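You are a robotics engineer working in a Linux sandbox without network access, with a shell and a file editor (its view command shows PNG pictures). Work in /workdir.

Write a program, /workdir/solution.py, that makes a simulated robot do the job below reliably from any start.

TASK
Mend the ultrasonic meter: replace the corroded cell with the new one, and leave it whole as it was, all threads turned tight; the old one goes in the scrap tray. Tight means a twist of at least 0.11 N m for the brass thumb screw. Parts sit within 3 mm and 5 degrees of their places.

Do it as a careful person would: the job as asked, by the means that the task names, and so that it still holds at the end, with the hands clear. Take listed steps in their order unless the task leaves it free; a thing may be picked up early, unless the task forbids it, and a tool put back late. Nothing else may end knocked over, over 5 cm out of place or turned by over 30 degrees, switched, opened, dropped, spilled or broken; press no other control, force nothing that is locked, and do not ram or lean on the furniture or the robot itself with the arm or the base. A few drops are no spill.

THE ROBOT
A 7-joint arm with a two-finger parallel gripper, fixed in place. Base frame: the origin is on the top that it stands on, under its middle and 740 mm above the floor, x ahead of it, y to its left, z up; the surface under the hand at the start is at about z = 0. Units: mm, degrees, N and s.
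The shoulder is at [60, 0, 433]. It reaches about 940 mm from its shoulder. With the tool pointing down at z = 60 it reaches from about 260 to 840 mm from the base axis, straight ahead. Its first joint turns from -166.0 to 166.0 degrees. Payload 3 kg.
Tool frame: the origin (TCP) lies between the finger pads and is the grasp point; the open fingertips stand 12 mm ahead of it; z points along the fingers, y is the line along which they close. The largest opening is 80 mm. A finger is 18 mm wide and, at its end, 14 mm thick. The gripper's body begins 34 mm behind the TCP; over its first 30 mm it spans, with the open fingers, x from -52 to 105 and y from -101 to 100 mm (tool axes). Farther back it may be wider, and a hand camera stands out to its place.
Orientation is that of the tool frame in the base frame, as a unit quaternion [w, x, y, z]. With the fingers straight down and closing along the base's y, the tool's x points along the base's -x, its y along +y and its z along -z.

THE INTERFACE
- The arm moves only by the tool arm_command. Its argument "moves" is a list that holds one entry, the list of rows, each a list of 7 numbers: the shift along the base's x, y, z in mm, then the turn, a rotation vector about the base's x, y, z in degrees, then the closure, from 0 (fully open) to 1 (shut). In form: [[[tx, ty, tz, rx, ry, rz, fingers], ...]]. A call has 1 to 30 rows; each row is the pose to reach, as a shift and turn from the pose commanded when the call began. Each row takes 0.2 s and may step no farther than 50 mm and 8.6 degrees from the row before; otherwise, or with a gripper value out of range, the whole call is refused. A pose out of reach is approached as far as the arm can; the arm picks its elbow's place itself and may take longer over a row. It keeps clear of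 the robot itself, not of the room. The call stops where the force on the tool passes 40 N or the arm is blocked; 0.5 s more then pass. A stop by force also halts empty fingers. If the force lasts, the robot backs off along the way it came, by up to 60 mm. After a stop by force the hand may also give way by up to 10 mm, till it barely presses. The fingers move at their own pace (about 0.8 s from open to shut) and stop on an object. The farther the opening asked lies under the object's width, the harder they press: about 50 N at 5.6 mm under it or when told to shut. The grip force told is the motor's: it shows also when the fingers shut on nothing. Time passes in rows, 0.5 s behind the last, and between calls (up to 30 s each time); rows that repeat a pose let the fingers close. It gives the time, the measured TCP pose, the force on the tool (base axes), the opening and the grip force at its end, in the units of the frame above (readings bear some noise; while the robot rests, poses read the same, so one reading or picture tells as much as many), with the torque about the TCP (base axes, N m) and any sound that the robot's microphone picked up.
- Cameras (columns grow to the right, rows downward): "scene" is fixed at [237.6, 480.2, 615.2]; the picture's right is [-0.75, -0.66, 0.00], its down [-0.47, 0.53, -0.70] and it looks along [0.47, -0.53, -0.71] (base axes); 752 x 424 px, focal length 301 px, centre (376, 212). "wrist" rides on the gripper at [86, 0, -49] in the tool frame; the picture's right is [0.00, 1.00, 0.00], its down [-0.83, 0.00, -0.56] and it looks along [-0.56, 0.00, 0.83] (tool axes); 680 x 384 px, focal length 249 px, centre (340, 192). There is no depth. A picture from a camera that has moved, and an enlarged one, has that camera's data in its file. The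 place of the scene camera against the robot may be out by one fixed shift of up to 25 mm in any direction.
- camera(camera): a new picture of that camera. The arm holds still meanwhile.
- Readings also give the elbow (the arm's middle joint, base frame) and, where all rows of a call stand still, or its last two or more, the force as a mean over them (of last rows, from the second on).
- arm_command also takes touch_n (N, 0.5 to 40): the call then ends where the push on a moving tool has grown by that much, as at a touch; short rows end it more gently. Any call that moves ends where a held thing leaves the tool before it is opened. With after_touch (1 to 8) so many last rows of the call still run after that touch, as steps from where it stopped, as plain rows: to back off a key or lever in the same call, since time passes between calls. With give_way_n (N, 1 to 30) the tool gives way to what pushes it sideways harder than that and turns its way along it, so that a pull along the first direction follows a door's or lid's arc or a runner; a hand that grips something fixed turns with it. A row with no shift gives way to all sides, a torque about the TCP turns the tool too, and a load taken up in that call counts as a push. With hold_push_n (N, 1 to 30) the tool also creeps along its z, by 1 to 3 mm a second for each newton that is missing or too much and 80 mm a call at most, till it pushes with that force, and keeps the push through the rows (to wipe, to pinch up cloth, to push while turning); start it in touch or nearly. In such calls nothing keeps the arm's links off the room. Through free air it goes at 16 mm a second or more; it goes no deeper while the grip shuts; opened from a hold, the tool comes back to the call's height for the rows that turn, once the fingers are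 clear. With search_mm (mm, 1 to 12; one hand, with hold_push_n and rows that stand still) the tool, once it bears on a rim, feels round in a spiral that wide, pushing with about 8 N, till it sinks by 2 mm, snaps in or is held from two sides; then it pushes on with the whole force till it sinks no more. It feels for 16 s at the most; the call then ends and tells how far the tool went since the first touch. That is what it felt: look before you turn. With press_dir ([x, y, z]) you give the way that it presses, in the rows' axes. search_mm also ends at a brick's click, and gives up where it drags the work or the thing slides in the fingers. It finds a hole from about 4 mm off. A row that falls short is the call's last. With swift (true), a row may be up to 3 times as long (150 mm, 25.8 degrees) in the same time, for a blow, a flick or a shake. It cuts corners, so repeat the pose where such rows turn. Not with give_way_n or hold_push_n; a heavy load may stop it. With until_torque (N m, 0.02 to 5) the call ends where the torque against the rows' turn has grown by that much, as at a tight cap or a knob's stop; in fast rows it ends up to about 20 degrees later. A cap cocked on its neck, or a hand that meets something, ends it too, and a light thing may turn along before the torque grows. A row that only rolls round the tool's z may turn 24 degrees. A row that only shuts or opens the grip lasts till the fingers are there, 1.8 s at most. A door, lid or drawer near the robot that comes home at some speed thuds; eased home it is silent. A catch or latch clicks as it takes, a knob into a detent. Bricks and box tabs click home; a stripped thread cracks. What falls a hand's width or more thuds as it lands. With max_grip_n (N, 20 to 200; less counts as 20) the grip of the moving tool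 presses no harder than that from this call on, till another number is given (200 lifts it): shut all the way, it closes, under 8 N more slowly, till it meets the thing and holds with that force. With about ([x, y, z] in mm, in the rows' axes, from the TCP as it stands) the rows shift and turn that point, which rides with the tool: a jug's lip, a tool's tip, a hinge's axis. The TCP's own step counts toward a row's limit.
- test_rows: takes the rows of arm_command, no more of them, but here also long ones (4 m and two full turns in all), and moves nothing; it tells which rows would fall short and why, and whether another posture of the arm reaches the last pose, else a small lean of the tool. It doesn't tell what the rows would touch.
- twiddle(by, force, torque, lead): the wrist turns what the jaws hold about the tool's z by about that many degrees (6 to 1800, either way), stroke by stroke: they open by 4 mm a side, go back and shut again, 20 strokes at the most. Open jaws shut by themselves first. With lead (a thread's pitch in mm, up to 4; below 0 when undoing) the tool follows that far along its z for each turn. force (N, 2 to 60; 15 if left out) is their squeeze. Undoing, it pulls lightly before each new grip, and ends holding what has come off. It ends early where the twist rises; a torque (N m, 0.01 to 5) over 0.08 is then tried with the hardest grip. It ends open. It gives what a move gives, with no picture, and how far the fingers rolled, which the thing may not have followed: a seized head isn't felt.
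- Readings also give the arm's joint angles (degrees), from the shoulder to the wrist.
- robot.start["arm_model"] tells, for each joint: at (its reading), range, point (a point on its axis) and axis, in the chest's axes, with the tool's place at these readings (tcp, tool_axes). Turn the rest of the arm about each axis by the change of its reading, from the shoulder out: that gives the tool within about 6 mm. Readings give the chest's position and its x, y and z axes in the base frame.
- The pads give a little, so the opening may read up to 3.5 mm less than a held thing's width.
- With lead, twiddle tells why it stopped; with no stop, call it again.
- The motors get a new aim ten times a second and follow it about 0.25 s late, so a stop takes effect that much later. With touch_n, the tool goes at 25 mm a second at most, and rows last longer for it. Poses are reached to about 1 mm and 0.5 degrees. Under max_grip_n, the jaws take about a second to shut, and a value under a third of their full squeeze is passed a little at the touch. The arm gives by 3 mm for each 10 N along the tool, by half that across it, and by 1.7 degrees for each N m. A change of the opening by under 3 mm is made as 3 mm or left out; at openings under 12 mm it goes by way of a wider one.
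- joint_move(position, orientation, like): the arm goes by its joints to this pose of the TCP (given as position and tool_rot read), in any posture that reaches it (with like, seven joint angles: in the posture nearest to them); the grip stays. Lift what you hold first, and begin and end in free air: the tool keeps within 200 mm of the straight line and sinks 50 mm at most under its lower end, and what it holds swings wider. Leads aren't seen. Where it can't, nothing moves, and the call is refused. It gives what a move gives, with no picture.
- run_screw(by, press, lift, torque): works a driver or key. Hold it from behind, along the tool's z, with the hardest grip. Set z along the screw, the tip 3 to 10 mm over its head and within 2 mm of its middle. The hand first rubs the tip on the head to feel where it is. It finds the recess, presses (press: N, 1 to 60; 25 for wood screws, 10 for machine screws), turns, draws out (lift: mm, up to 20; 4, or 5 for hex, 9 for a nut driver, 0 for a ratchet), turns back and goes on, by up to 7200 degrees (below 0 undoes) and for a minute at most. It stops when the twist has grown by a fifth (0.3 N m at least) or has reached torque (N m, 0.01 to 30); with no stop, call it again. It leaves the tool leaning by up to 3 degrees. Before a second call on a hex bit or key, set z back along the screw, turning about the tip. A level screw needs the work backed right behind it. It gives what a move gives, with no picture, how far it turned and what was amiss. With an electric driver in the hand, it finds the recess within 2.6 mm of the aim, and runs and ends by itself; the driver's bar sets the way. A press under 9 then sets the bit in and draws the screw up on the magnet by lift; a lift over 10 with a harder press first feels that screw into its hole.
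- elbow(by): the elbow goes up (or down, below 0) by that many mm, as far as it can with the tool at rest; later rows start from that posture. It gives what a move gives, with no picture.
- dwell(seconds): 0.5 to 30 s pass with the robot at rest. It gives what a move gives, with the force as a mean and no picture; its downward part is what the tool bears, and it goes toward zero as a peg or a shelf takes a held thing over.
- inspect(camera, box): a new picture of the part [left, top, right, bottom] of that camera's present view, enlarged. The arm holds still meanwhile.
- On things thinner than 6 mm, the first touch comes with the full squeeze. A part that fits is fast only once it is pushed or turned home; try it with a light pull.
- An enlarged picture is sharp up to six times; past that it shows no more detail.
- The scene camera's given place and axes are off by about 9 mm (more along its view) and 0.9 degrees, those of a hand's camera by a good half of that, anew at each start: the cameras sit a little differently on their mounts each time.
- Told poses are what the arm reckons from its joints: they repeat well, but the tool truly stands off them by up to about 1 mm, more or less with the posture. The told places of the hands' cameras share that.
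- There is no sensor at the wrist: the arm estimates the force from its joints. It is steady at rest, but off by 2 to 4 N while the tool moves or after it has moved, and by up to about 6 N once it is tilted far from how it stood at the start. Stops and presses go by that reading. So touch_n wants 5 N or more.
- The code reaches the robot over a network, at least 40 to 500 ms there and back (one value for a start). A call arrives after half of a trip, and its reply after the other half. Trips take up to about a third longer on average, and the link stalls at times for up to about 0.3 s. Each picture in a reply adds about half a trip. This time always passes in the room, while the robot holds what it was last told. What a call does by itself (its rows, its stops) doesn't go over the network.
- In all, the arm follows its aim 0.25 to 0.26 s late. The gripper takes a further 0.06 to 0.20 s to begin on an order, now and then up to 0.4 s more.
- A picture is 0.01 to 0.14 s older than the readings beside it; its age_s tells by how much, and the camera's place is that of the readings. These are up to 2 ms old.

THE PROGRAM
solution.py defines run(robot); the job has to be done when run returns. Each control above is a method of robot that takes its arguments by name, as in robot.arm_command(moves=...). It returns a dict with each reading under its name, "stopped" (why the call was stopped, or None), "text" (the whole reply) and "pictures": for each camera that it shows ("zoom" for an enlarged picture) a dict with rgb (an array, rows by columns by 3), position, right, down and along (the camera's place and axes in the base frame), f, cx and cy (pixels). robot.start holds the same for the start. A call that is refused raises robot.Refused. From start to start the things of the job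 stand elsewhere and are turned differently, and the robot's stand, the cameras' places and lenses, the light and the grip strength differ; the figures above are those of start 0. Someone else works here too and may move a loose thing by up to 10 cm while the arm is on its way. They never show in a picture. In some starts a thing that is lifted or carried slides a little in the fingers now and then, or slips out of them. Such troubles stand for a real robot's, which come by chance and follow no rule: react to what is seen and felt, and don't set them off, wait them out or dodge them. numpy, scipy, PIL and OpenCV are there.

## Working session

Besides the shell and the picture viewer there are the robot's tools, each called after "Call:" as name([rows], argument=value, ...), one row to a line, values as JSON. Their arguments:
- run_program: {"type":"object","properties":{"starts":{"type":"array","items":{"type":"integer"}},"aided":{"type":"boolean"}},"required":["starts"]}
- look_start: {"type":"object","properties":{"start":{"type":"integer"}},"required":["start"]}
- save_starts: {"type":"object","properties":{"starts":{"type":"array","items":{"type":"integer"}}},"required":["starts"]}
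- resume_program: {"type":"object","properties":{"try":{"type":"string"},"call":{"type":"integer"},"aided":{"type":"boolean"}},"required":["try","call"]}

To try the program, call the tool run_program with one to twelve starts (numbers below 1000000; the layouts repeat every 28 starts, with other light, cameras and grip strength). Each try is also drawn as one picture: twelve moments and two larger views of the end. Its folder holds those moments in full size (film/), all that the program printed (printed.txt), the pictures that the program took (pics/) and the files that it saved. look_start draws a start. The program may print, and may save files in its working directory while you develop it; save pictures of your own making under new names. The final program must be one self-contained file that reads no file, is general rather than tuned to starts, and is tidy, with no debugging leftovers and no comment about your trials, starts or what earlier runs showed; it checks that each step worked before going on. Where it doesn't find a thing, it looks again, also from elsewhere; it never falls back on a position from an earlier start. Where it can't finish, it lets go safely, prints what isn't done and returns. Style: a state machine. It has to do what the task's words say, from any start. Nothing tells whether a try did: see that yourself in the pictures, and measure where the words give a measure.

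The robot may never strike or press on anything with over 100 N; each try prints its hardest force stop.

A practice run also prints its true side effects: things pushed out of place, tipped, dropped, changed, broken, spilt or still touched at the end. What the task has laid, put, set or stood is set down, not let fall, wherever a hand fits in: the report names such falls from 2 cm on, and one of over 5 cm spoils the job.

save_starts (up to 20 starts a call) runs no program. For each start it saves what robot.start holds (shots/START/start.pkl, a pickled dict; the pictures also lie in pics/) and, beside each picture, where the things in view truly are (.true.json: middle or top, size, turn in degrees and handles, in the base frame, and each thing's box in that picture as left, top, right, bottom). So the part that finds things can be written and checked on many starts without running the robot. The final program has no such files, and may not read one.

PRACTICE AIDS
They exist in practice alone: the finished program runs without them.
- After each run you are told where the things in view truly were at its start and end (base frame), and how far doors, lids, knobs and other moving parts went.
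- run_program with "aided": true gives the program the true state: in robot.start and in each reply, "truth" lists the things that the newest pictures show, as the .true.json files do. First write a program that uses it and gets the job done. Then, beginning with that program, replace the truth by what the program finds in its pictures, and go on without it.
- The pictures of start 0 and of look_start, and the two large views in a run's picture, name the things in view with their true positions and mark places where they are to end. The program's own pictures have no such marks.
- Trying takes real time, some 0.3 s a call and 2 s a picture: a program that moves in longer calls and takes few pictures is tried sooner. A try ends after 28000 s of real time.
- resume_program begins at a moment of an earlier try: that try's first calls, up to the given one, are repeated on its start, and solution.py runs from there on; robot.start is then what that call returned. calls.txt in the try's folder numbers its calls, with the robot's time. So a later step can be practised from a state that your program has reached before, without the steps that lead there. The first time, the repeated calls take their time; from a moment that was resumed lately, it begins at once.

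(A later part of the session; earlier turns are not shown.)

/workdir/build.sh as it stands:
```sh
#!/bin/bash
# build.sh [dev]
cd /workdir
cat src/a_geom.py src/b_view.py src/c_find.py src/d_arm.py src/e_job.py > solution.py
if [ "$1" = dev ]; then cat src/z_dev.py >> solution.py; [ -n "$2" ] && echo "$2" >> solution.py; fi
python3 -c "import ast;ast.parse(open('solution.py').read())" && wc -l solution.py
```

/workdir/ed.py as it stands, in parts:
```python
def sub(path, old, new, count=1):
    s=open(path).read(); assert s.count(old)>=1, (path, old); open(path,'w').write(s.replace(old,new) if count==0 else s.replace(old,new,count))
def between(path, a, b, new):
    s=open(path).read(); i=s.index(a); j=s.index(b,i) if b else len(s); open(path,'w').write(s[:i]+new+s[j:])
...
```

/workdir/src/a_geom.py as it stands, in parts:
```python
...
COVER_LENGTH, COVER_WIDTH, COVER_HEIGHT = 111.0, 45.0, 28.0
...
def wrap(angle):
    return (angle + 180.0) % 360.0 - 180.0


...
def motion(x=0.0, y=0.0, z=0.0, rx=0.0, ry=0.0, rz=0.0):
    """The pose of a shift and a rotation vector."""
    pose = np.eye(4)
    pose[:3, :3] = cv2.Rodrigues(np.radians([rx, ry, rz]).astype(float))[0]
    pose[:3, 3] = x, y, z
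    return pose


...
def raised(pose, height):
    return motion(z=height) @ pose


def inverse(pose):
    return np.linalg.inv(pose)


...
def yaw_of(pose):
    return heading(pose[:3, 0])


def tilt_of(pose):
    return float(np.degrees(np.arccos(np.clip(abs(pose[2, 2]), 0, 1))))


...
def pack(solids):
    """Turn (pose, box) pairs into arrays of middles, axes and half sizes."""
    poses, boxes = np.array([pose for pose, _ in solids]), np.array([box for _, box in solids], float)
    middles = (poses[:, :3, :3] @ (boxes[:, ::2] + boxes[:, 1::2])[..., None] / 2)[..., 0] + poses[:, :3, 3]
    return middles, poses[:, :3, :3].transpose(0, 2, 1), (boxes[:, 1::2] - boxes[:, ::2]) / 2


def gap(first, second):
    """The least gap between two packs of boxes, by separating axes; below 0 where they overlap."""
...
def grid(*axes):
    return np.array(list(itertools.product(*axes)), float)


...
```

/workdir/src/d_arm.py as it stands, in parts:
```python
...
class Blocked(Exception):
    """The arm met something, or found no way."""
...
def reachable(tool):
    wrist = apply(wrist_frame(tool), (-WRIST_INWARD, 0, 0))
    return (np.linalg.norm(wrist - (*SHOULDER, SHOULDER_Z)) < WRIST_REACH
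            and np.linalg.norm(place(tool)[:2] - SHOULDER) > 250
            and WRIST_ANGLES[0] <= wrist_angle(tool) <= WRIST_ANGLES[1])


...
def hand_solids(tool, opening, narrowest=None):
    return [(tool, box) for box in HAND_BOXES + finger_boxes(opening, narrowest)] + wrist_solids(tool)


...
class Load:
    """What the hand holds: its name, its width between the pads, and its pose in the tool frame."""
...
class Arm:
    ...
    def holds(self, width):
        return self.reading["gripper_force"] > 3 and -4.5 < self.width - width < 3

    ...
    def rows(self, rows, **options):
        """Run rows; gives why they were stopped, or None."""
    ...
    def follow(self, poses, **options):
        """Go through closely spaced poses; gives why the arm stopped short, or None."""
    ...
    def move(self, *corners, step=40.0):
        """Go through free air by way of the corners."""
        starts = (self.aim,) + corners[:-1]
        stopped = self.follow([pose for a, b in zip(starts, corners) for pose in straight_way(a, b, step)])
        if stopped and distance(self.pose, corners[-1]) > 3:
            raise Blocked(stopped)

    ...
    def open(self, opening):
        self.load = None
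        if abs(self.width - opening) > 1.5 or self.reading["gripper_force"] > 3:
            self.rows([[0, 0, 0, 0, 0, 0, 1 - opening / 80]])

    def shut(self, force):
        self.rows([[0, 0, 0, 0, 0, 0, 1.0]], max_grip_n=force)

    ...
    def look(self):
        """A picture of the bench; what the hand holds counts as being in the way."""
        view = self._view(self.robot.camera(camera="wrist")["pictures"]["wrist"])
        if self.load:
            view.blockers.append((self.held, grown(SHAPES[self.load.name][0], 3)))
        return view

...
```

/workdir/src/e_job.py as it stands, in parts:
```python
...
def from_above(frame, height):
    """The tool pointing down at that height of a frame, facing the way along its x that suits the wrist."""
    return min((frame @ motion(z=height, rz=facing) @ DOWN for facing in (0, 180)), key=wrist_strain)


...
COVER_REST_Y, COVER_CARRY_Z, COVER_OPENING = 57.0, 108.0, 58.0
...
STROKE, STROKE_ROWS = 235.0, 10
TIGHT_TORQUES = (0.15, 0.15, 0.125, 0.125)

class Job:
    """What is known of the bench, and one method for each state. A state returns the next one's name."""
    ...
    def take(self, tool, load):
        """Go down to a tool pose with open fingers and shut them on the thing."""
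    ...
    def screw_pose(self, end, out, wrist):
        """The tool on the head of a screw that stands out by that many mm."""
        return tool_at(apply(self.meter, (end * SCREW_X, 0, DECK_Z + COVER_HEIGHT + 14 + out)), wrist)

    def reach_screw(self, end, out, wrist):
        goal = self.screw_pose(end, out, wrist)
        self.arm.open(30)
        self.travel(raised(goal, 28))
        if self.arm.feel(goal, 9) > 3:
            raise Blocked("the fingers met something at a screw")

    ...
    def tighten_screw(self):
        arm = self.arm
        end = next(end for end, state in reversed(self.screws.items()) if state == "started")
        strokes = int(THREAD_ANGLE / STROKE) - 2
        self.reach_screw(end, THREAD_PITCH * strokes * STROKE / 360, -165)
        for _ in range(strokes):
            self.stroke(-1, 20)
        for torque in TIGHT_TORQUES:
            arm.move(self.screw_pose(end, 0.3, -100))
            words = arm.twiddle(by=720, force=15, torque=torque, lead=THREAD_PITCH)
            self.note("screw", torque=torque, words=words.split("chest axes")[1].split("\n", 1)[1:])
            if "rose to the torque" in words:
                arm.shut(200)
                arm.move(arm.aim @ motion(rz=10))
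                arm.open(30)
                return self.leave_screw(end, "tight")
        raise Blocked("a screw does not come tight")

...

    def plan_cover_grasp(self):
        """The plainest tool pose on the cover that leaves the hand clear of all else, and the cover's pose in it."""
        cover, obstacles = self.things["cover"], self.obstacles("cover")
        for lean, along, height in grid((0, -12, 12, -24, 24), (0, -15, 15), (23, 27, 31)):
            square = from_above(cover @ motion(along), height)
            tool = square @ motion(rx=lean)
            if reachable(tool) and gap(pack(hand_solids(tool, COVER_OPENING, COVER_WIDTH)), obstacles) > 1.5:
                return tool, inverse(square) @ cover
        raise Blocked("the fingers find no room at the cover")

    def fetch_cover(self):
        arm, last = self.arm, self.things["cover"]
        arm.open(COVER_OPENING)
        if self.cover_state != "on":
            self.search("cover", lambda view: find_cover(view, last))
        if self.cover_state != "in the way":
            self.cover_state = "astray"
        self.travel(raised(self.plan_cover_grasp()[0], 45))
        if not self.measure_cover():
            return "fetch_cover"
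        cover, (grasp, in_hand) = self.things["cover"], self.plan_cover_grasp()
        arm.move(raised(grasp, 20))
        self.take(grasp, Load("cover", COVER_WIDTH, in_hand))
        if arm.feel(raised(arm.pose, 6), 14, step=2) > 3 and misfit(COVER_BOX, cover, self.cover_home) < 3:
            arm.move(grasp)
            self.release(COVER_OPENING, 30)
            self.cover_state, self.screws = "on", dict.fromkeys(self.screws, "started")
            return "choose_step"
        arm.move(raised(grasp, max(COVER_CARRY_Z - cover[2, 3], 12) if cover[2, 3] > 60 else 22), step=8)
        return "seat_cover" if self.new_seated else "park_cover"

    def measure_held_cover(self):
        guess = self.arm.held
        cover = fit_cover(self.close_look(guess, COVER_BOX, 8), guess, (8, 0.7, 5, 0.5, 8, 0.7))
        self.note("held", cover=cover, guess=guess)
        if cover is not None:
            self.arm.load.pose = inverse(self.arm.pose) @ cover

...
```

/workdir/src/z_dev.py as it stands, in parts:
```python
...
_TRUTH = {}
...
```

```bash
cd /workdir && cat preset.py x_notight.py; cat > x_torque.py <<'EOF'
def _exp(self):
    arm = self.arm
    def ang():
        arm.look()
        return [round(wrap(t['yaw'] - yaw_of(self.meter))) % 360 for k, t in _TRUTH.items() if 'screw' in k]
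    for end, torques in ((1, (0.04, 0.06, 0.08, 0.11, 0.13, 0.15, 0.18, 0.22, 0.3)), (-1, (0.11, 0.11, 0.15, 0.15, 0.2, 0.2))):
        self.reach_screw(end, 0, -100)
        for T in torques:
            arm.move(self.screw_pose(end, 0, -100))
            arm.shut(200)
            arm.rows([[0, 0, 0, 0, 0, 0, 1.0]] * 3)
            y0, turned = yaw_of(arm.pose), 0
            st = arm.rows([[0, 0, 0, 0, 0, -1.0 * i, 1.0] for i in range(1, 31)], until_torque=T)
            r = arm.reading
            a = ang()
            arm.open(28)
            print(end, T, 'rolled %.1f' % wrap(yaw_of(arm.pose) - y0), r['wrist_torque'], r['gripper_force'], a, ang(), (st or '')[:70], r.get('sound'))
        arm.move(raised(arm.pose, 28))
    return 'withdraw'
Job.undo_screw = _exp
EOF
./build.sh dev "$(cat x_torque.py)"
```

```text
# preset.py RUN START : prints the dev line that restores the job state after both screws are loose
import sys,pickle,re,numpy as np
d='runs/%s_start%s'%tuple(sys.argv[1:3]); r=pickle.load(open(d+'/rec.pkl','rb')); t=open(d+'/log.txt').read()
m=re.search(r'new=\(([-\d.]+) ([-\d.]+) ([-\d.]+) y([-\d.]+)',t); x,y,z,a=map(float,m.groups()); a=np.radians(a)
cell=[[np.cos(a),-np.sin(a),0,x],[np.sin(a),np.cos(a),0,y],[0,0,1,z],[0,0,0,1]]
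P=dict(meter=r['meter'],leaflet=r['leaflet'],mount=r['mount'],cast=r['cast'],tray=r['things']['scrap tray'],cell=cell)
print('_PRESET=',{k:np.array(v,float).tolist() for k,v in P.items()})
print('import random,os; _R=random.Random(os.urandom(8))')
Job.start_screw=lambda self: 'withdraw'
1711 solution.py
```

Call:
run_program(starts=[10,13], aided=true)

```text
start 10: the program ran to its end; ended at 165 s after 136 calls; force stops 0; side effects: none; picture: runs/036_start10/film.png
truly, at the start (base frame, mm): white battery cover middle [490.0, 342.0, 92.0], turned 180.0 degrees; new cell middle [331.0, 400.0, 9.0], turned -146.0 degrees; brass thumb screw middle [534.0, 342.0, 97.0], turned -180.0 degrees; brass thumb screw middle [446.0, 342.0, 97.0], turned -180.0 degrees; scrap tray top [720.0, 220.0, 4.0], turned 0.0 degrees; leaflet middle [616.0, 12.0, 133.0], turned 177.0 degrees; scrap tray middle [720.0, 220.0, 15.0], turned 180.0 degrees
truly, at the end (base frame, mm): white battery cover middle [490.0, 342.0, 92.0], turned 180.0 degrees; new cell middle [331.0, 400.0, 9.0], turned -146.0 degrees; brass thumb screw middle [534.0, 342.0, 97.0], turned 157.0 degrees; brass thumb screw middle [446.0, 342.0, 97.0], turned 145.0 degrees; scrap tray top [720.0, 220.0, 4.0], turned 0.0 degrees; scrap tray middle [720.0, 220.0, 15.0], turned 180.0 degrees; leaflet middle [616.0, 12.0, 133.0], turned 177.0 degrees
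1 0.04 rolled -0.4 [-0.09, 0.06, 0.15] 37.2 [0, 0] [0, 0] stopped in row 2: the torque grew by the amount asked; the commanded p None
1 0.06 rolled -3.7 [-0.11, -0.08, 0.13] 37.0 [0, 356] [0, 356] stopped in row 6: the torque grew by the amount asked; the commanded p None
1 0.08 rolled -1.7 [-0.17, -0.05, -0.06] 36.9 [0, 354] [0, 354] stopped in row 3: the torque grew by the amount asked; the commanded p None
1 0.11 rolled -0.9 [-0.05, -0.01, -0.11] 36.7 [0, 353] [0, 354] stopped in row 3: the torque grew by the amount asked; the commanded p None
1 0.13 rolled -1.6 [-0.11, -0.03, 0.0] 37.2 [0, 352] [0, 352] stopped in row 3: the torque grew by the amount asked; the commanded p None
1 0.15 rolled -2.9 [-0.11, 0.27, 0.0] 37.1 [0, 349] [0, 349] stopped in row 5: the torque grew by the amount asked; the commanded p None
1 0.18 rolled -14.3 [-0.02, 0.11, 0.02] 36.9 [0, 339] [0, 339] stopped in row 16: the torque grew by the amount asked; the commanded  None
1 0.22 rolled -1.3 [-0.14, 0.12, 0.04] 37.3 [0, 338] [0, 338] stopped in row 3: the torque grew by the amount asked; the commanded p None
1 0.3 rolled -30.2 [-0.06, -0.03, 0.21] 36.5 [0, 326] [0, 325]  None
-1 0.11 rolled -1.5 [0.1, 0.0, 0.01] 36.9 [359, 325] [359, 325] stopped in row 3: the torque grew by the amount asked; the commanded p None
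-1 0.11 rolled -1.9 [-0.02, 0.18, -0.03] 37.2 [357, 325] [357, 325] stopped in row 4: the torque grew by the amount asked; the commanded p None
-1 0.15 rolled -4.5 [-0.03, -0.18, 0.05] 36.9 [352, 325] [352, 325] stopped in row 6: the torque grew by the amount asked; the commanded p None
-1 0.15 rolled -1.5 [-0.26, -0.07, 0.13] 37.7 [351, 325] [351, 325] stopped in row 3: the torque grew by the amount asked; the commanded p None
-1 0.2 rolled -12.8 [0.03, -0.2, -0.07] 37.0 [338, 325] [338, 325] stopped in row 14: the torque grew by the amount asked; the commanded  None
-1 0.2 rolled -1.4 [-0.04, 0.01, -0.03] 37.1 [337, 325] [337, 325] stopped in row 3: the torque grew by the amount asked; the commanded p None
L S u W

start 13: the program ran to its end; ended at 182 s after 136 calls; force stops 0; side effects: none; picture: runs/036_start13/film.png
truly, at the start (base frame, mm): white battery cover middle [458.0, 305.0, 92.0], turned -135.0 degrees; new cell middle [284.0, 197.0, 9.0], turned 94.0 degrees; brass thumb screw middle [489.0, 337.0, 97.0], turned -135.0 degrees; brass thumb screw middle [427.0, 274.0, 97.0], turned -135.0 degrees; scrap tray top [707.0, 382.0, 4.0], turned 45.0 degrees; leaflet middle [581.0, 24.0, 133.0], turned -127.0 degrees; scrap tray middle [707.0, 382.0, 15.0], turned -135.0 degrees
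truly, at the end (base frame, mm): white battery cover middle [458.0, 305.0, 92.0], turned -135.0 degrees; new cell middle [284.0, 197.0, 9.0], turned 94.0 degrees; brass thumb screw middle [489.0, 337.0, 97.0], turned -165.0 degrees; brass thumb screw middle [427.0, 274.0, 97.0], turned -171.0 degrees; scrap tray top [707.0, 382.0, 4.0], turned 45.0 degrees; leaflet middle [581.0, 24.0, 133.0], turned -127.0 degrees; scrap tray middle [707.0, 382.0, 15.0], turned -135.0 degrees
1 0.04 rolled -0.4 [-0.13, 0.12, 0.08] 50.3 [0, 0] [0, 0] stopped in row 2: the torque grew by the amount asked; the commanded p None
1 0.06 rolled -0.7 [-0.07, -0.03, 0.14] 50.7 [0, 359] [0, 359] stopped in row 3: the torque grew by the amount asked; the commanded p None
1 0.08 rolled -0.7 [-0.17, -0.11, 0.12] 49.7 [0, 358] [0, 358] stopped in row 3: the torque grew by the amount asked; the commanded p None
1 0.11 rolled -9.6 [0.05, 0.13, 0.14] 50.0 [0, 348] [0, 348] stopped in row 11: the torque grew by the amount asked; the commanded  None
1 0.13 rolled -0.8 [-0.17, 0.01, 0.1] 50.1 [0, 348] [0, 348] stopped in row 3: the torque grew by the amount asked; the commanded p None
1 0.15 rolled -7.4 [-0.11, 0.2, -0.01] 49.8 [0, 342] [0, 343] stopped in row 9: the torque grew by the amount asked; the commanded p None
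1 0.18 rolled -11.1 [-0.02, 0.01, 0.23] 49.8 [0, 339] [0, 339] stopped in row 13: the torque grew by the amount asked; the commanded  None
1 0.22 rolled -20.2 [-0.06, -0.08, 0.25] 49.3 [0, 332] [0, 332] stopped in row 22: the torque grew by the amount asked; the commanded  None
1 0.3 rolled -28.0 [-0.06, 0.19, 0.2] 50.0 [0, 324] [0, 324] stopped in row 30: the torque grew by the amount asked; the commanded  None
-1 0.11 rolled -1.6 [0.21, 0.06, 0.26] 49.7 [358, 324] [358, 324] stopped in row 3: the torque grew by the amount asked; the commanded p None
-1 0.11 rolled -30.0 [0.04, 0.25, 0.33] 49.4 [330, 324] [330, 324]  None
-1 0.15 rolled -0.6 [-0.07, 0.21, 0.18] 50.1 [330, 324] [330, 324] stopped in row 2: the torque grew by the amount asked; the commanded p None
-1 0.15 rolled -0.5 [0.04, -0.04, 0.25] 49.7 [330, 324] [330, 324] stopped in row 3: the torque grew by the amount asked; the commanded p None
-1 0.2 rolled -0.6 [0.13, -0.15, 0.28] 50.2 [330, 324] [330, 324] stopped in row 3: the torque grew by the amount asked; the commanded p None
-1 0.2 rolled -0.6 [0.29, -0.25, 0.29] 49.8 [330, 324] [330, 324] stopped in row 3: the torque grew by the amount asked; the commanded p None
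L S u W
```

```bash
cd /workdir && cat ed.py
grep -h ' fine ' runs/02*/log.txt runs/03*/log.txt | grep -v 'cost=4.50' | cut -c1-260; grep -h ' fine ' runs/02*/printed.txt | grep -v 'cost=4.50' | cut -c1-260
```

```text
def sub(path, old, new, count=1):
    s=open(path).read(); assert s.count(old)>=1, (path, old); open(path,'w').write(s.replace(old,new) if count==0 else s.replace(old,new,count))
def between(path, a, b, new):
    s=open(path).read(); i=s.index(a); j=s.index(b,i) if b else len(s); open(path,'w').write(s[:i]+new+s[j:])
G,V,F,A,J,Z=('src/%s.py'%n for n in ('a_geom','b_view','c_find','d_arm','e_job','z_dev'))
 252.9 fine cell=(341.5 420.1 9.2 y103.3 p-1.3 r0.0) share=0.79 cost=34.00 tool=(345.4 421.2 21.6 y-167.1 p18.0 r-1.3) opening=66 width=50.00   TRUE new cell [341.0, 421.0, 9.0] y104.0 t52
 281.9 fine cell=(269.0 239.2 9.0 y-89.1 p-0.1 r0.0) share=0.90 cost=14.00 tool=(267.4 239.2 17.9 y-89.1 p-0.1 r-10.0) opening=25 width=18.00   TRUE new cell [269.0, 239.0, 9.0] y-89.0 t67
 239.6 fine cell=(407.4 41.3 9.0 y-3.7 p0.6 r0.0) share=0.89 cost=16.50 tool=(407.4 41.3 13.5 y86.3 p0.0 r0.6) opening=66 width=50.00   TRUE new cell [408.0, 41.0, 9.0] y-4.0 t0
 265.7 fine cell=(359.2 283.0 9.0 y179.6 p-0.3 r0.0) share=0.89 cost=10.00 tool=(359.2 283.0 18.0 y179.6 p-0.3 r0.0) opening=25 width=18.00   TRUE new cell [359.0, 283.0, 9.0] y179.0 t0
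 240.7 fine cell=(386.5 216.7 11.7 y95.3 p7.7 r0.0) share=0.90 cost=12.50 tool=(385.3 215.6 19.0 y-84.7 p-7.7 r-9.9) opening=25 width=18.00   TRUE new cell [386.0, 216.0, 12.0] y95.0 t7
 297.1 fine cell=(110.4 456.1 9.0 y-146.2 p0.3 r0.0) share=0.95 cost=26.00 tool=(101.3 450.0 19.1 y123.8 p-0.0 r-0.3) opening=80 width=50.00   TRUE new cell [111.0, 457.0, 9.0] y-146.0 t0
 322.5 fine cell=(-5.5 423.5 9.5 y-138.6 p-0.2 r0.0) share=0.87 cost=9.50 tool=(-8.5 420.9 17.0 y41.4 p0.2 r-0.0) opening=34 width=18.00   TRUE new cell [-5.0, 424.0, 9.0] y-138.0 t8
 241.6 fine cell=(505.5 24.0 12.1 y5.6 p-6.4 r0.0) share=0.95 cost=10.50 tool=(506.1 24.0 16.6 y160.5 p5.8 r-2.7) opening=40 width=18.00   TRUE new cell [507.0, 23.0, 11.0] y6.0 t6
 226.7 fine cell=(358.6 451.0 9.0 y148.8 p0.5 r0.0) share=0.79 cost=0.00 tool=(358.6 451.0 13.5 y-31.2 p-0.5 r0.0) opening=34 direct=True   TRUE new cell [358.0, 452.0, 9.0] y149.0 t0 | oded cell [769.0, 170.0, 13.0] y-180.0 t0
 238.6 fine cell=(183.4 332.8 11.4 y-27.3 p-7.2 r0.0) share=0.80 cost=9.50 tool=(180.5 334.3 17.8 y-52.5 p-6.5 r3.0) opening=40 direct=True   TRUE new cell [184.0, 333.0, 12.0] y-27.0 t8 | oded cell [279.0, 718.0, 13.0] y-91.0 t2
 257.5 fine cell=(215.5 330.0 9.0 y-91.0 p-0.8 r0.0) share=0.94 cost=1.00 tool=(215.5 329.9 13.5 y-91.0 p-0.8 r0.0) opening=25 direct=True   TRUE new cell [215.0, 329.0, 9.0] y-91.0 t162 | oded cell [279.0, 718.0, 13.0] y-91.0 t2
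 262.1 fine cell=(341.2 415.4 9.0 y-105.9 p-0.1 r0.0) share=0.81 cost=0.00 tool=(341.2 415.3 13.5 y-105.9 p-0.1 r0.0) opening=34 direct=True   TRUE new cell [341.0, 415.0, 9.0] y-106.0 t0 | oded cell [769.0, 171.0, 13.0] y-180.0 t7
 231.0 fine cell=(249.8 277.8 9.0 y113.9 p-0.2 r0.0) share=0.90 cost=0.00 tool=(249.8 277.8 13.5 y-66.1 p0.2 r-0.0) opening=34 direct=False   TRUE new cell [250.0, 278.0, 9.0] y114.0 t0 | oded cell [706.0, 311.0, 13.0] y-135.0 t0
 253.6 fine cell=(259.4 267.0 9.0 y-135.4 p-0.2 r0.0) share=0.96 cost=0.00 tool=(259.4 267.0 13.5 y-135.4 p-0.2 r0.0) opening=34 direct=True   TRUE new cell [259.0, 266.0, 9.0] y-135.0 t13 | oded cell [706.0, 311.0, 13.0] y-135.0 t0
 225.7 fine cell=(248.8 325.2 11.0 y-118.0 p5.1 r0.0) share=0.93 cost=1.50 tool=(249.1 325.7 16.9 y-118.0 p5.1 r0.0) opening=34 direct=True   TRUE new cell [250.0, 325.0, 11.0] y-118.0 t6 | oded cell [670.0, 170.0, 13.0] y-180.0 t0
 241.4 fine cell=(3.7 472.4 13.0 y16.5 p0.2 r0.0) share=0.89 cost=0.00 tool=(3.7 472.4 17.5 y-163.5 p-0.2 r0.0) opening=34 direct=True   TRUE new cell [4.0, 472.0, 13.0] y16.0 t0 | oded cell [353.0, 663.0, 13.0] y-135.0 t0
 246.7 fine cell=(370.0 -45.7 9.0 y-173.4 p-0.1 r0.0) share=0.69 cost=0.00 tool=(370.0 -45.7 13.5 y-173.4 p-0.1 r0.0) opening=34 direct=True   TRUE new cell [369.0, -46.0, 9.0] y-173.0 t0 | oded cell [597.0, -354.0, 13.0] y134.0 t0
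 226.1 fine cell=(308.6 409.3 9.0 y-10.3 p-0.1 r0.0) share=0.79 cost=0.00 tool=(308.6 409.3 13.5 y-10.3 p-0.1 r0.0) opening=34 direct=True   TRUE new cell [310.0, 410.0, 9.0] y-10.0 t0 | oded cell [720.0, 170.0, 13.0] y180.0 t0
```

```bash
cd /workdir && grep -l 'opening=40' runs/02*/log.txt runs/03*/log.txt runs/02*/printed.txt 2>/dev/null | while read f; do echo $f; grep -A9 'opening=40' $f | grep -v '^     #' | cut -c1-220; done
```

```text
runs/035_start12/log.txt
 241.6 fine cell=(505.5 24.0 12.1 y5.6 p-6.4 r0.0) share=0.95 cost=10.50 tool=(506.1 24.0 16.6 y160.5 p5.8 r-2.7) opening=40 width=18.00   TRUE new cell [507.0, 23.0, 11.0] y6.0 t6
 248.4 == insert_cell (call 119)
 254.4 held cell=(620.6 -74.1 121.4 y134.0 p6.3 r7.0) guess=(620.2 -72.5 125.4 y134.9 p-0.1 r7.0)   TRUE new cell [621.0, -75.0, 122.0] y134.0 t18
 256.1 held cell=(588.8 -105.0 125.5 y135.7 p-1.2 r7.1) guess=(588.1 -104.5 124.6 y135.2 p0.1 r7.1)   TRUE new cell [588.0, -105.0, 125.0] y136.0 t17
 257.4 held cell=(588.4 -104.4 112.1 y135.1 p-0.3 r7.3) guess=(588.7 -103.9 111.9 y135.2 p-0.2 r7.3)   TRUE new cell [588.0, -104.0, 112.0] y135.0 t17
 261.7 pressed cell=(589.3 -104.4 90.8 y135.0 p-0.0 r6.9) force=[-4.3, -0.4, 13.3]   TRUE new cell [589.0, -104.0, 91.0] y135.0 t17
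 264.7 == check_cell (call 130)
 276.8 seated proud=-0.80 cell=(588.0 -103.6 92.1 y135.0 p0.6 r0.0)   TRUE new cell [589.0, -104.0, 91.0] y135.0 t19
 276.8 == fetch_cover (call 137)
 281.3 seen cover=(548.3 -144.4 83.8 y135.0 p-0.1 r0.0)   TRUE ery cover [548.0, -144.0, 98.0] y135.0 t0
runs/021_start11/printed.txt
 238.6 fine cell=(183.4 332.8 11.4 y-27.3 p-7.2 r0.0) share=0.80 cost=9.50 tool=(180.5 334.3 17.8 y-52.5 p-6.5 r3.0) opening=40 direct=True   TRUE new cell [184.0, 333.0, 12.0] y-27.0 t8 | oded cell [279.0, 718.0, 13.0] 
 245.3 == insert_cell (call 111)
       !! Dropped  at ['insert_cell:1413', 'travel:1011', 'move:846', 'follow:838', 'rows:828']
 247.1 == back_off (call 112)
 250.1 == fetch_cell (call 114)
 254.0 rough cell=(214.3 331.2 12.4 y-89.8 p-0.3 r0.0) cost=1.00   TRUE new cell [215.0, 329.0, 9.0] y-91.0 t162 | oded cell [279.0, 718.0, 13.0] y-91.0 t2
 257.5 fine cell=(215.5 330.0 9.0 y-91.0 p-0.8 r0.0) share=0.94 cost=1.00 tool=(215.5 329.9 13.5 y-91.0 p-0.8 r0.0) opening=25 direct=True   TRUE new cell [215.0, 329.0, 9.0] y-91.0 t162 | oded cell [279.0, 718.0, 13.0] 
 263.8 == insert_cell (call 122)
 267.1 held cell=(112.1 488.6 112.3 y-89.6 p-6.6 r-0.2) guess=(112.1 490.1 118.9 y-89.8 p-0.2 r-0.2)   TRUE new cell [112.0, 489.0, 113.0] y-90.0 t158 | oded cell [279.0, 718.0, 13.0] y-91.0 t2
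```

```bash
cd /workdir && python3 - <<'EOF'
from ed import *
between(J,'    def plan_cover_grasp(self):','    def fetch_cover(self):','''    def plan_cover_grasp(self):
        """The plainest tool pose on the cover that leaves the hand clear of all else."""
        cover, obstacles = self.things["cover"], self.obstacles("cover")
        for lean, along, height in grid((0, -7, 7, -14, 14, -21, 21), (0, -15, 15), (23, 27, 31)):
            tool = from_above(cover @ motion(along), height) @ motion(rx=lean)
            if reachable(tool) and gap(pack(hand_solids(tool, COVER_OPENING, COVER_WIDTH)), obstacles) > 1.5:
                return tool
        raise Blocked("the fingers find no room at the cover")

''')
sub(J,'self.plan_cover_grasp()[0], 45','self.plan_cover_grasp(), 45')
sub(J,'''        cover, (grasp, in_hand) = self.things["cover"], self.plan_cover_grasp()
        arm.move(raised(grasp, 20))
        self.take(grasp, Load("cover", COVER_WIDTH, in_hand))
''','''        cover, grasp = self.things["cover"], self.plan_cover_grasp()
        in_hand = inverse(grasp) @ cover
        arm.move(raised(grasp, 20))
        self.take(grasp, Load("cover", COVER_WIDTH, in_hand))
''')
sub(J,'return "seat_cover" if self.new_seated else "park_cover"','return "seat_cover" if self.new_seated and tilt_of(in_hand) < 3 else "park_cover"')
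sub(J,'(8, 0.7, 5, 0.5, 8, 0.7)','(8, 1.2, 5, 2, 8, 1.5)')
sub(J,'arm.move(arm.aim @ motion(rz=10))','arm.follow([arm.aim @ motion(rz=turn) for turn in range(4, FINAL_NIP + 1, 4)])')
sub(J,'TIGHT_TORQUES = (0.15, 0.15, 0.125, 0.125)','TIGHT_TORQUES, FINAL_NIP = (0.15, 0.15, 0.125, 0.125), 20')
sub(A,'-4.5 < self.width - width < 3','-4.5 < self.width - width < 4.5')
EOF
./build.sh dev
```

```text
1691 solution.py
```

Call:
run_program(starts=[7,8,11,18,20,22,24,25,26,17], aided=true)

```text
start 7: the program ran to its end; ended at 678 s after 275 calls; force stops 0; side effects: none; picture: runs/037_start7/film.png
truly, at the start (base frame, mm): white battery cover middle [105.0, 588.0, 92.0], turned -135.0 degrees; new cell middle [111.0, 457.0, 9.0], turned -146.0 degrees; brass thumb screw middle [137.0, 619.0, 97.0], turned -135.0 degrees; brass thumb screw middle [74.0, 557.0, 97.0], turned -135.0 degrees; scrap tray top [354.0, 664.0, 4.0], turned 45.0 degrees; leaflet middle [232.0, 378.0, 133.0], turned -131.0 degrees; scrap tray middle [354.0, 664.0, 15.0], turned -135.0 degrees
truly, at the end (base frame, mm): white battery cover middle [105.0, 588.0, 92.0], turned -135.0 degrees; brass thumb screw middle [137.0, 619.0, 97.0], turned 24.0 degrees; brass thumb screw middle [74.0, 557.0, 97.0], turned 18.0 degrees; corroded cell middle [360.0, 665.0, 13.0], turned 135.0 degrees; scrap tray top [354.0, 664.0, 4.0], turned 45.0 degrees; leaflet middle [232.0, 378.0, 133.0], turned -131.0 degrees; scrap tray middle [354.0, 664.0, 15.0], turned -135.0 degrees
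L S u u fC pC pull bin ct fc !Blocked(the fingers find no room at the new cell) BACK fC pC fc ins lay_cell_down fc ins slid6 cc fC sC s s t t W

start 8: the program ran to its end; ended at 547 s after 229 calls; force stops 0; side effects: none; picture: runs/037_start8/film.png
truly, at the start (base frame, mm): white battery cover middle [518.0, -104.0, 92.0], turned 135.0 degrees; new cell middle [369.0, -46.0, 9.0], turned -173.0 degrees; brass thumb screw middle [549.0, -136.0, 97.0], turned 135.0 degrees; brass thumb screw middle [487.0, -73.0, 97.0], turned 135.0 degrees; scrap tray top [594.0, -353.0, 4.0], turned -45.0 degrees; leaflet middle [330.0, -374.0, 133.0], turned 127.0 degrees; scrap tray middle [594.0, -353.0, 15.0], turned 135.0 degrees
truly, at the end (base frame, mm): white battery cover middle [518.0, -104.0, 92.0], turned 135.0 degrees; brass thumb screw middle [549.0, -136.0, 97.0], turned -73.0 degrees; brass thumb screw middle [487.0, -73.0, 97.0], turned -75.0 degrees; corroded cell middle [595.0, -354.0, 13.0], turned 134.0 degrees; scrap tray top [594.0, -353.0, 4.0], turned -45.0 degrees; scrap tray middle [594.0, -353.0, 15.0], turned 135.0 degrees; leaflet middle [330.0, -374.0, 133.0], turned 127.0 degrees
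L S u u fC pC pull bin ct fc ins cc fC sC s s t t W

start 11: the program ran to its end; ended at 633 s after 275 calls; force stops 0; side effects: none; picture: runs/037_start11/film.png
truly, at the start (base frame, mm): white battery cover middle [158.0, 490.0, 92.0], turned -90.0 degrees; new cell middle [184.0, 333.0, 12.0], turned -27.0 degrees; brass thumb screw middle [158.0, 534.0, 97.0], turned -90.0 degrees; brass thumb screw middle [158.0, 446.0, 97.0], turned -90.0 degrees; scrap tray top [280.0, 720.0, 4.0], turned 90.0 degrees; leaflet middle [475.0, 431.0, 133.0], turned -81.0 degrees
truly, at the end (base frame, mm): white battery cover middle [158.0, 489.0, 92.0], turned -90.0 degrees; brass thumb screw middle [158.0, 534.0, 97.0], turned 66.0 degrees; brass thumb screw middle [158.0, 446.0, 97.0], turned 60.0 degrees; corroded cell middle [279.0, 717.0, 13.0], turned -90.0 degrees; scrap tray top [280.0, 720.0, 4.0], turned 90.0 degrees; leaflet middle [475.0, 431.0, 133.0], turned -81.0 degrees; scrap tray middle [280.0, 720.0, 15.0], turned -90.0 degrees
L S u u fC pC pull !Dropped(old cell) BACK fc bin ct fc ins held-unseen lay_cell_down fc ins !Dropped(new cell) BACK fc ins cc fC !Dropped(cover) BACK fC sC s s t t W

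start 18: the program ran to its end; ended at 542 s after 227 calls; force stops 0; side effects: none; picture: runs/037_start18/film.png
truly, at the start (base frame, mm): white battery cover middle [208.0, 440.0, 92.0], turned -90.0 degrees; new cell middle [340.0, 328.0, 9.0], turned -165.0 degrees; brass thumb screw middle [208.0, 484.0, 97.0], turned -90.0 degrees; brass thumb screw middle [208.0, 396.0, 97.0], turned -90.0 degrees; scrap tray top [330.0, 670.0, 4.0], turned 90.0 degrees; leaflet middle [495.0, 499.0, 133.0], turned -90.0 degrees
truly, at the end (base frame, mm): white battery cover middle [208.0, 440.0, 92.0], turned -90.0 degrees; brass thumb screw middle [208.0, 484.0, 97.0], turned 58.0 degrees; brass thumb screw middle [208.0, 396.0, 97.0], turned 60.0 degrees; corroded cell middle [331.0, 670.0, 13.0], turned -150.0 degrees; scrap tray top [330.0, 670.0, 4.0], turned 90.0 degrees; leaflet middle [495.0, 499.0, 133.0], turned -90.0 degrees; scrap tray middle [330.0, 670.0, 15.0], turned -90.0 degrees
L S u u fC pC pull bin ct fc ins cc fC sC s s t t W

start 20: the program ran to its end; ended at 558 s after 243 calls; force stops 0; side effects: none; picture: runs/037_start20/film.png
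truly, at the start (base frame, mm): white battery cover middle [540.0, 242.0, 92.0], turned 180.0 degrees; new cell middle [408.0, 41.0, 9.0], turned -4.0 degrees; brass thumb screw middle [584.0, 242.0, 97.0], turned -180.0 degrees; brass thumb screw middle [496.0, 242.0, 97.0], turned -180.0 degrees; scrap tray top [770.0, 120.0, 4.0], turned 0.0 degrees; leaflet middle [514.0, -116.0, 133.0], turned 177.0 degrees
truly, at the end (base frame, mm): white battery cover middle [540.0, 243.0, 92.0], turned -180.0 degrees; brass thumb screw middle [584.0, 242.0, 97.0], turned -27.0 degrees; brass thumb screw middle [496.0, 242.0, 97.0], turned -27.0 degrees; corroded cell middle [769.0, 122.0, 13.0], turned -180.0 degrees; scrap tray top [770.0, 120.0, 4.0], turned 0.0 degrees; scrap tray middle [770.0, 120.0, 15.0], turned -180.0 degrees; leaflet middle [514.0, -116.0, 133.0], turned 177.0 degrees
L S u u fC pC pull bin ct fc ins lay_cell_down fc ins cc fC sC s s t t W

start 22: the program ran to its end; ended at 511 s after 231 calls; force stops 0; side effects: none; picture: runs/037_start22/film.png
truly, at the start (base frame, mm): white battery cover middle [342.0, -540.0, 92.0], turned 90.0 degrees; new cell middle [347.0, -392.0, 13.0], turned -92.0 degrees; brass thumb screw middle [342.0, -584.0, 97.0], turned 90.0 degrees; brass thumb screw middle [342.0, -496.0, 97.0], turned 90.0 degrees; scrap tray top [220.0, -770.0, 4.0], turned -90.0 degrees; leaflet middle [18.0, -486.0, 133.0], turned 90.0 degrees
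truly, at the end (base frame, mm): white battery cover middle [342.0, -541.0, 92.0], turned 90.0 degrees; brass thumb screw middle [342.0, -584.0, 97.0], turned -117.0 degrees; brass thumb screw middle [342.0, -496.0, 97.0], turned -124.0 degrees; corroded cell middle [220.0, -767.0, 13.0], turned 107.0 degrees; scrap tray top [220.0, -770.0, 4.0], turned -90.0 degrees; leaflet middle [18.0, -486.0, 133.0], turned 90.0 degrees; scrap tray middle [220.0, -770.0, 15.0], turned 90.0 degrees
L S u u fC pC pull bin ct fc ins cc fC sC s s t t W

start 24: the program ran to its end; ended at 592 s after 234 calls; force stops 0; side effects: none; picture: runs/037_start24/film.png
truly, at the start (base frame, mm): white battery cover middle [246.0, 518.0, 92.0], turned -135.0 degrees; new cell middle [317.0, 670.0, 9.0], turned 46.0 degrees; brass thumb screw middle [277.0, 549.0, 97.0], turned -135.0 degrees; brass thumb screw middle [215.0, 486.0, 97.0], turned -135.0 degrees; scrap tray top [495.0, 594.0, 4.0], turned 45.0 degrees; leaflet middle [375.0, 227.0, 133.0], turned -138.0 degrees; scrap tray middle [495.0, 594.0, 15.0], turned -135.0 degrees
truly, at the end (base frame, mm): white battery cover middle [247.0, 518.0, 92.0], turned -135.0 degrees; brass thumb screw middle [277.0, 549.0, 97.0], turned 20.0 degrees; brass thumb screw middle [215.0, 486.0, 97.0], turned 17.0 degrees; corroded cell middle [494.0, 592.0, 13.0], turned -135.0 degrees; scrap tray top [495.0, 594.0, 4.0], turned 45.0 degrees; leaflet middle [375.0, 227.0, 133.0], turned -138.0 degrees; scrap tray middle [495.0, 594.0, 15.0], turned -135.0 degrees
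L S u u fC pC pull bin ct fc fc ins cc fC sC s s t t W

start 25: the program ran to its end; ended at 587 s after 229 calls; force stops 0; side effects: none; picture: runs/037_start25/film.png
truly, at the start (base frame, mm): white battery cover middle [540.0, 242.0, 92.0], turned 180.0 degrees; new cell middle [400.0, 177.0, 9.0], turned 45.0 degrees; brass thumb screw middle [584.0, 242.0, 97.0], turned -180.0 degrees; brass thumb screw middle [496.0, 242.0, 97.0], turned -180.0 degrees; scrap tray top [770.0, 120.0, 4.0], turned 0.0 degrees
truly, at the end (base frame, mm): white battery cover middle [540.0, 242.0, 92.0], turned 180.0 degrees; brass thumb screw middle [584.0, 242.0, 97.0], turned -26.0 degrees; brass thumb screw middle [496.0, 242.0, 97.0], turned -31.0 degrees; corroded cell middle [769.0, 120.0, 13.0], turned -180.0 degrees; scrap tray top [770.0, 120.0, 4.0], turned 0.0 degrees; leaflet middle [460.0, -15.0, 133.0], turned 178.0 degrees; scrap tray middle [770.0, 120.0, 15.0], turned -180.0 degrees
L S u u fC pC pull bin ct fc ins cc fC sC s s t t W

start 26: the program ran to its end; ended at 603 s after 229 calls; force stops 0; side effects: none; picture: runs/037_start26/film.png
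truly, at the start (base frame, mm): white battery cover middle [588.0, -175.0, 92.0], turned 135.0 degrees; new cell middle [419.0, 32.0, 11.0], turned -103.0 degrees; brass thumb screw middle [620.0, -206.0, 97.0], turned 135.0 degrees; brass thumb screw middle [557.0, -144.0, 97.0], turned 135.0 degrees; scrap tray top [665.0, -424.0, 4.0], turned -45.0 degrees; leaflet middle [311.0, -308.0, 133.0], turned 138.0 degrees
truly, at the end (base frame, mm): white battery cover middle [588.0, -175.0, 92.0], turned 135.0 degrees; brass thumb screw middle [620.0, -206.0, 97.0], turned -74.0 degrees; brass thumb screw middle [557.0, -144.0, 97.0], turned -77.0 degrees; corroded cell middle [665.0, -422.0, 13.0], turned 136.0 degrees; scrap tray top [665.0, -424.0, 4.0], turned -45.0 degrees; leaflet middle [311.0, -308.0, 133.0], turned 138.0 degrees; scrap tray middle [665.0, -424.0, 15.0], turned 135.0 degrees
L S u u fC pC pull bin ct fc ins cc fC sC s s t t W

start 17: the program ran to its end; ended at 536 s after 228 calls; force stops 0; side effects: none; picture: runs/037_start17/film.png
truly, at the start (base frame, mm): white battery cover middle [320.0, 402.0, 92.0], turned 45.0 degrees; new cell middle [386.0, 543.0, 9.0], turned 104.0 degrees; brass thumb screw middle [288.0, 371.0, 97.0], turned 45.0 degrees; brass thumb screw middle [351.0, 433.0, 97.0], turned 45.0 degrees; scrap tray top [371.0, 316.0, 4.0], turned 54.0 degrees; leaflet middle [121.0, 619.0, 133.0], turned 42.0 degrees; scrap tray middle [371.0, 316.0, 15.0], turned -126.0 degrees
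truly, at the end (base frame, mm): white battery cover middle [320.0, 401.0, 92.0], turned 45.0 degrees; brass thumb screw middle [288.0, 371.0, 97.0], turned -164.0 degrees; brass thumb screw middle [351.0, 433.0, 97.0], turned -164.0 degrees; corroded cell middle [365.0, 317.0, 13.0], turned 98.0 degrees; scrap tray top [371.0, 316.0, 4.0], turned 54.0 degrees; scrap tray middle [371.0, 316.0, 15.0], turned -126.0 degrees; leaflet middle [121.0, 619.0, 133.0], turned 42.0 degrees
L S u u fC pC pull bin ct fc ins cc fC sC s s t t W
```

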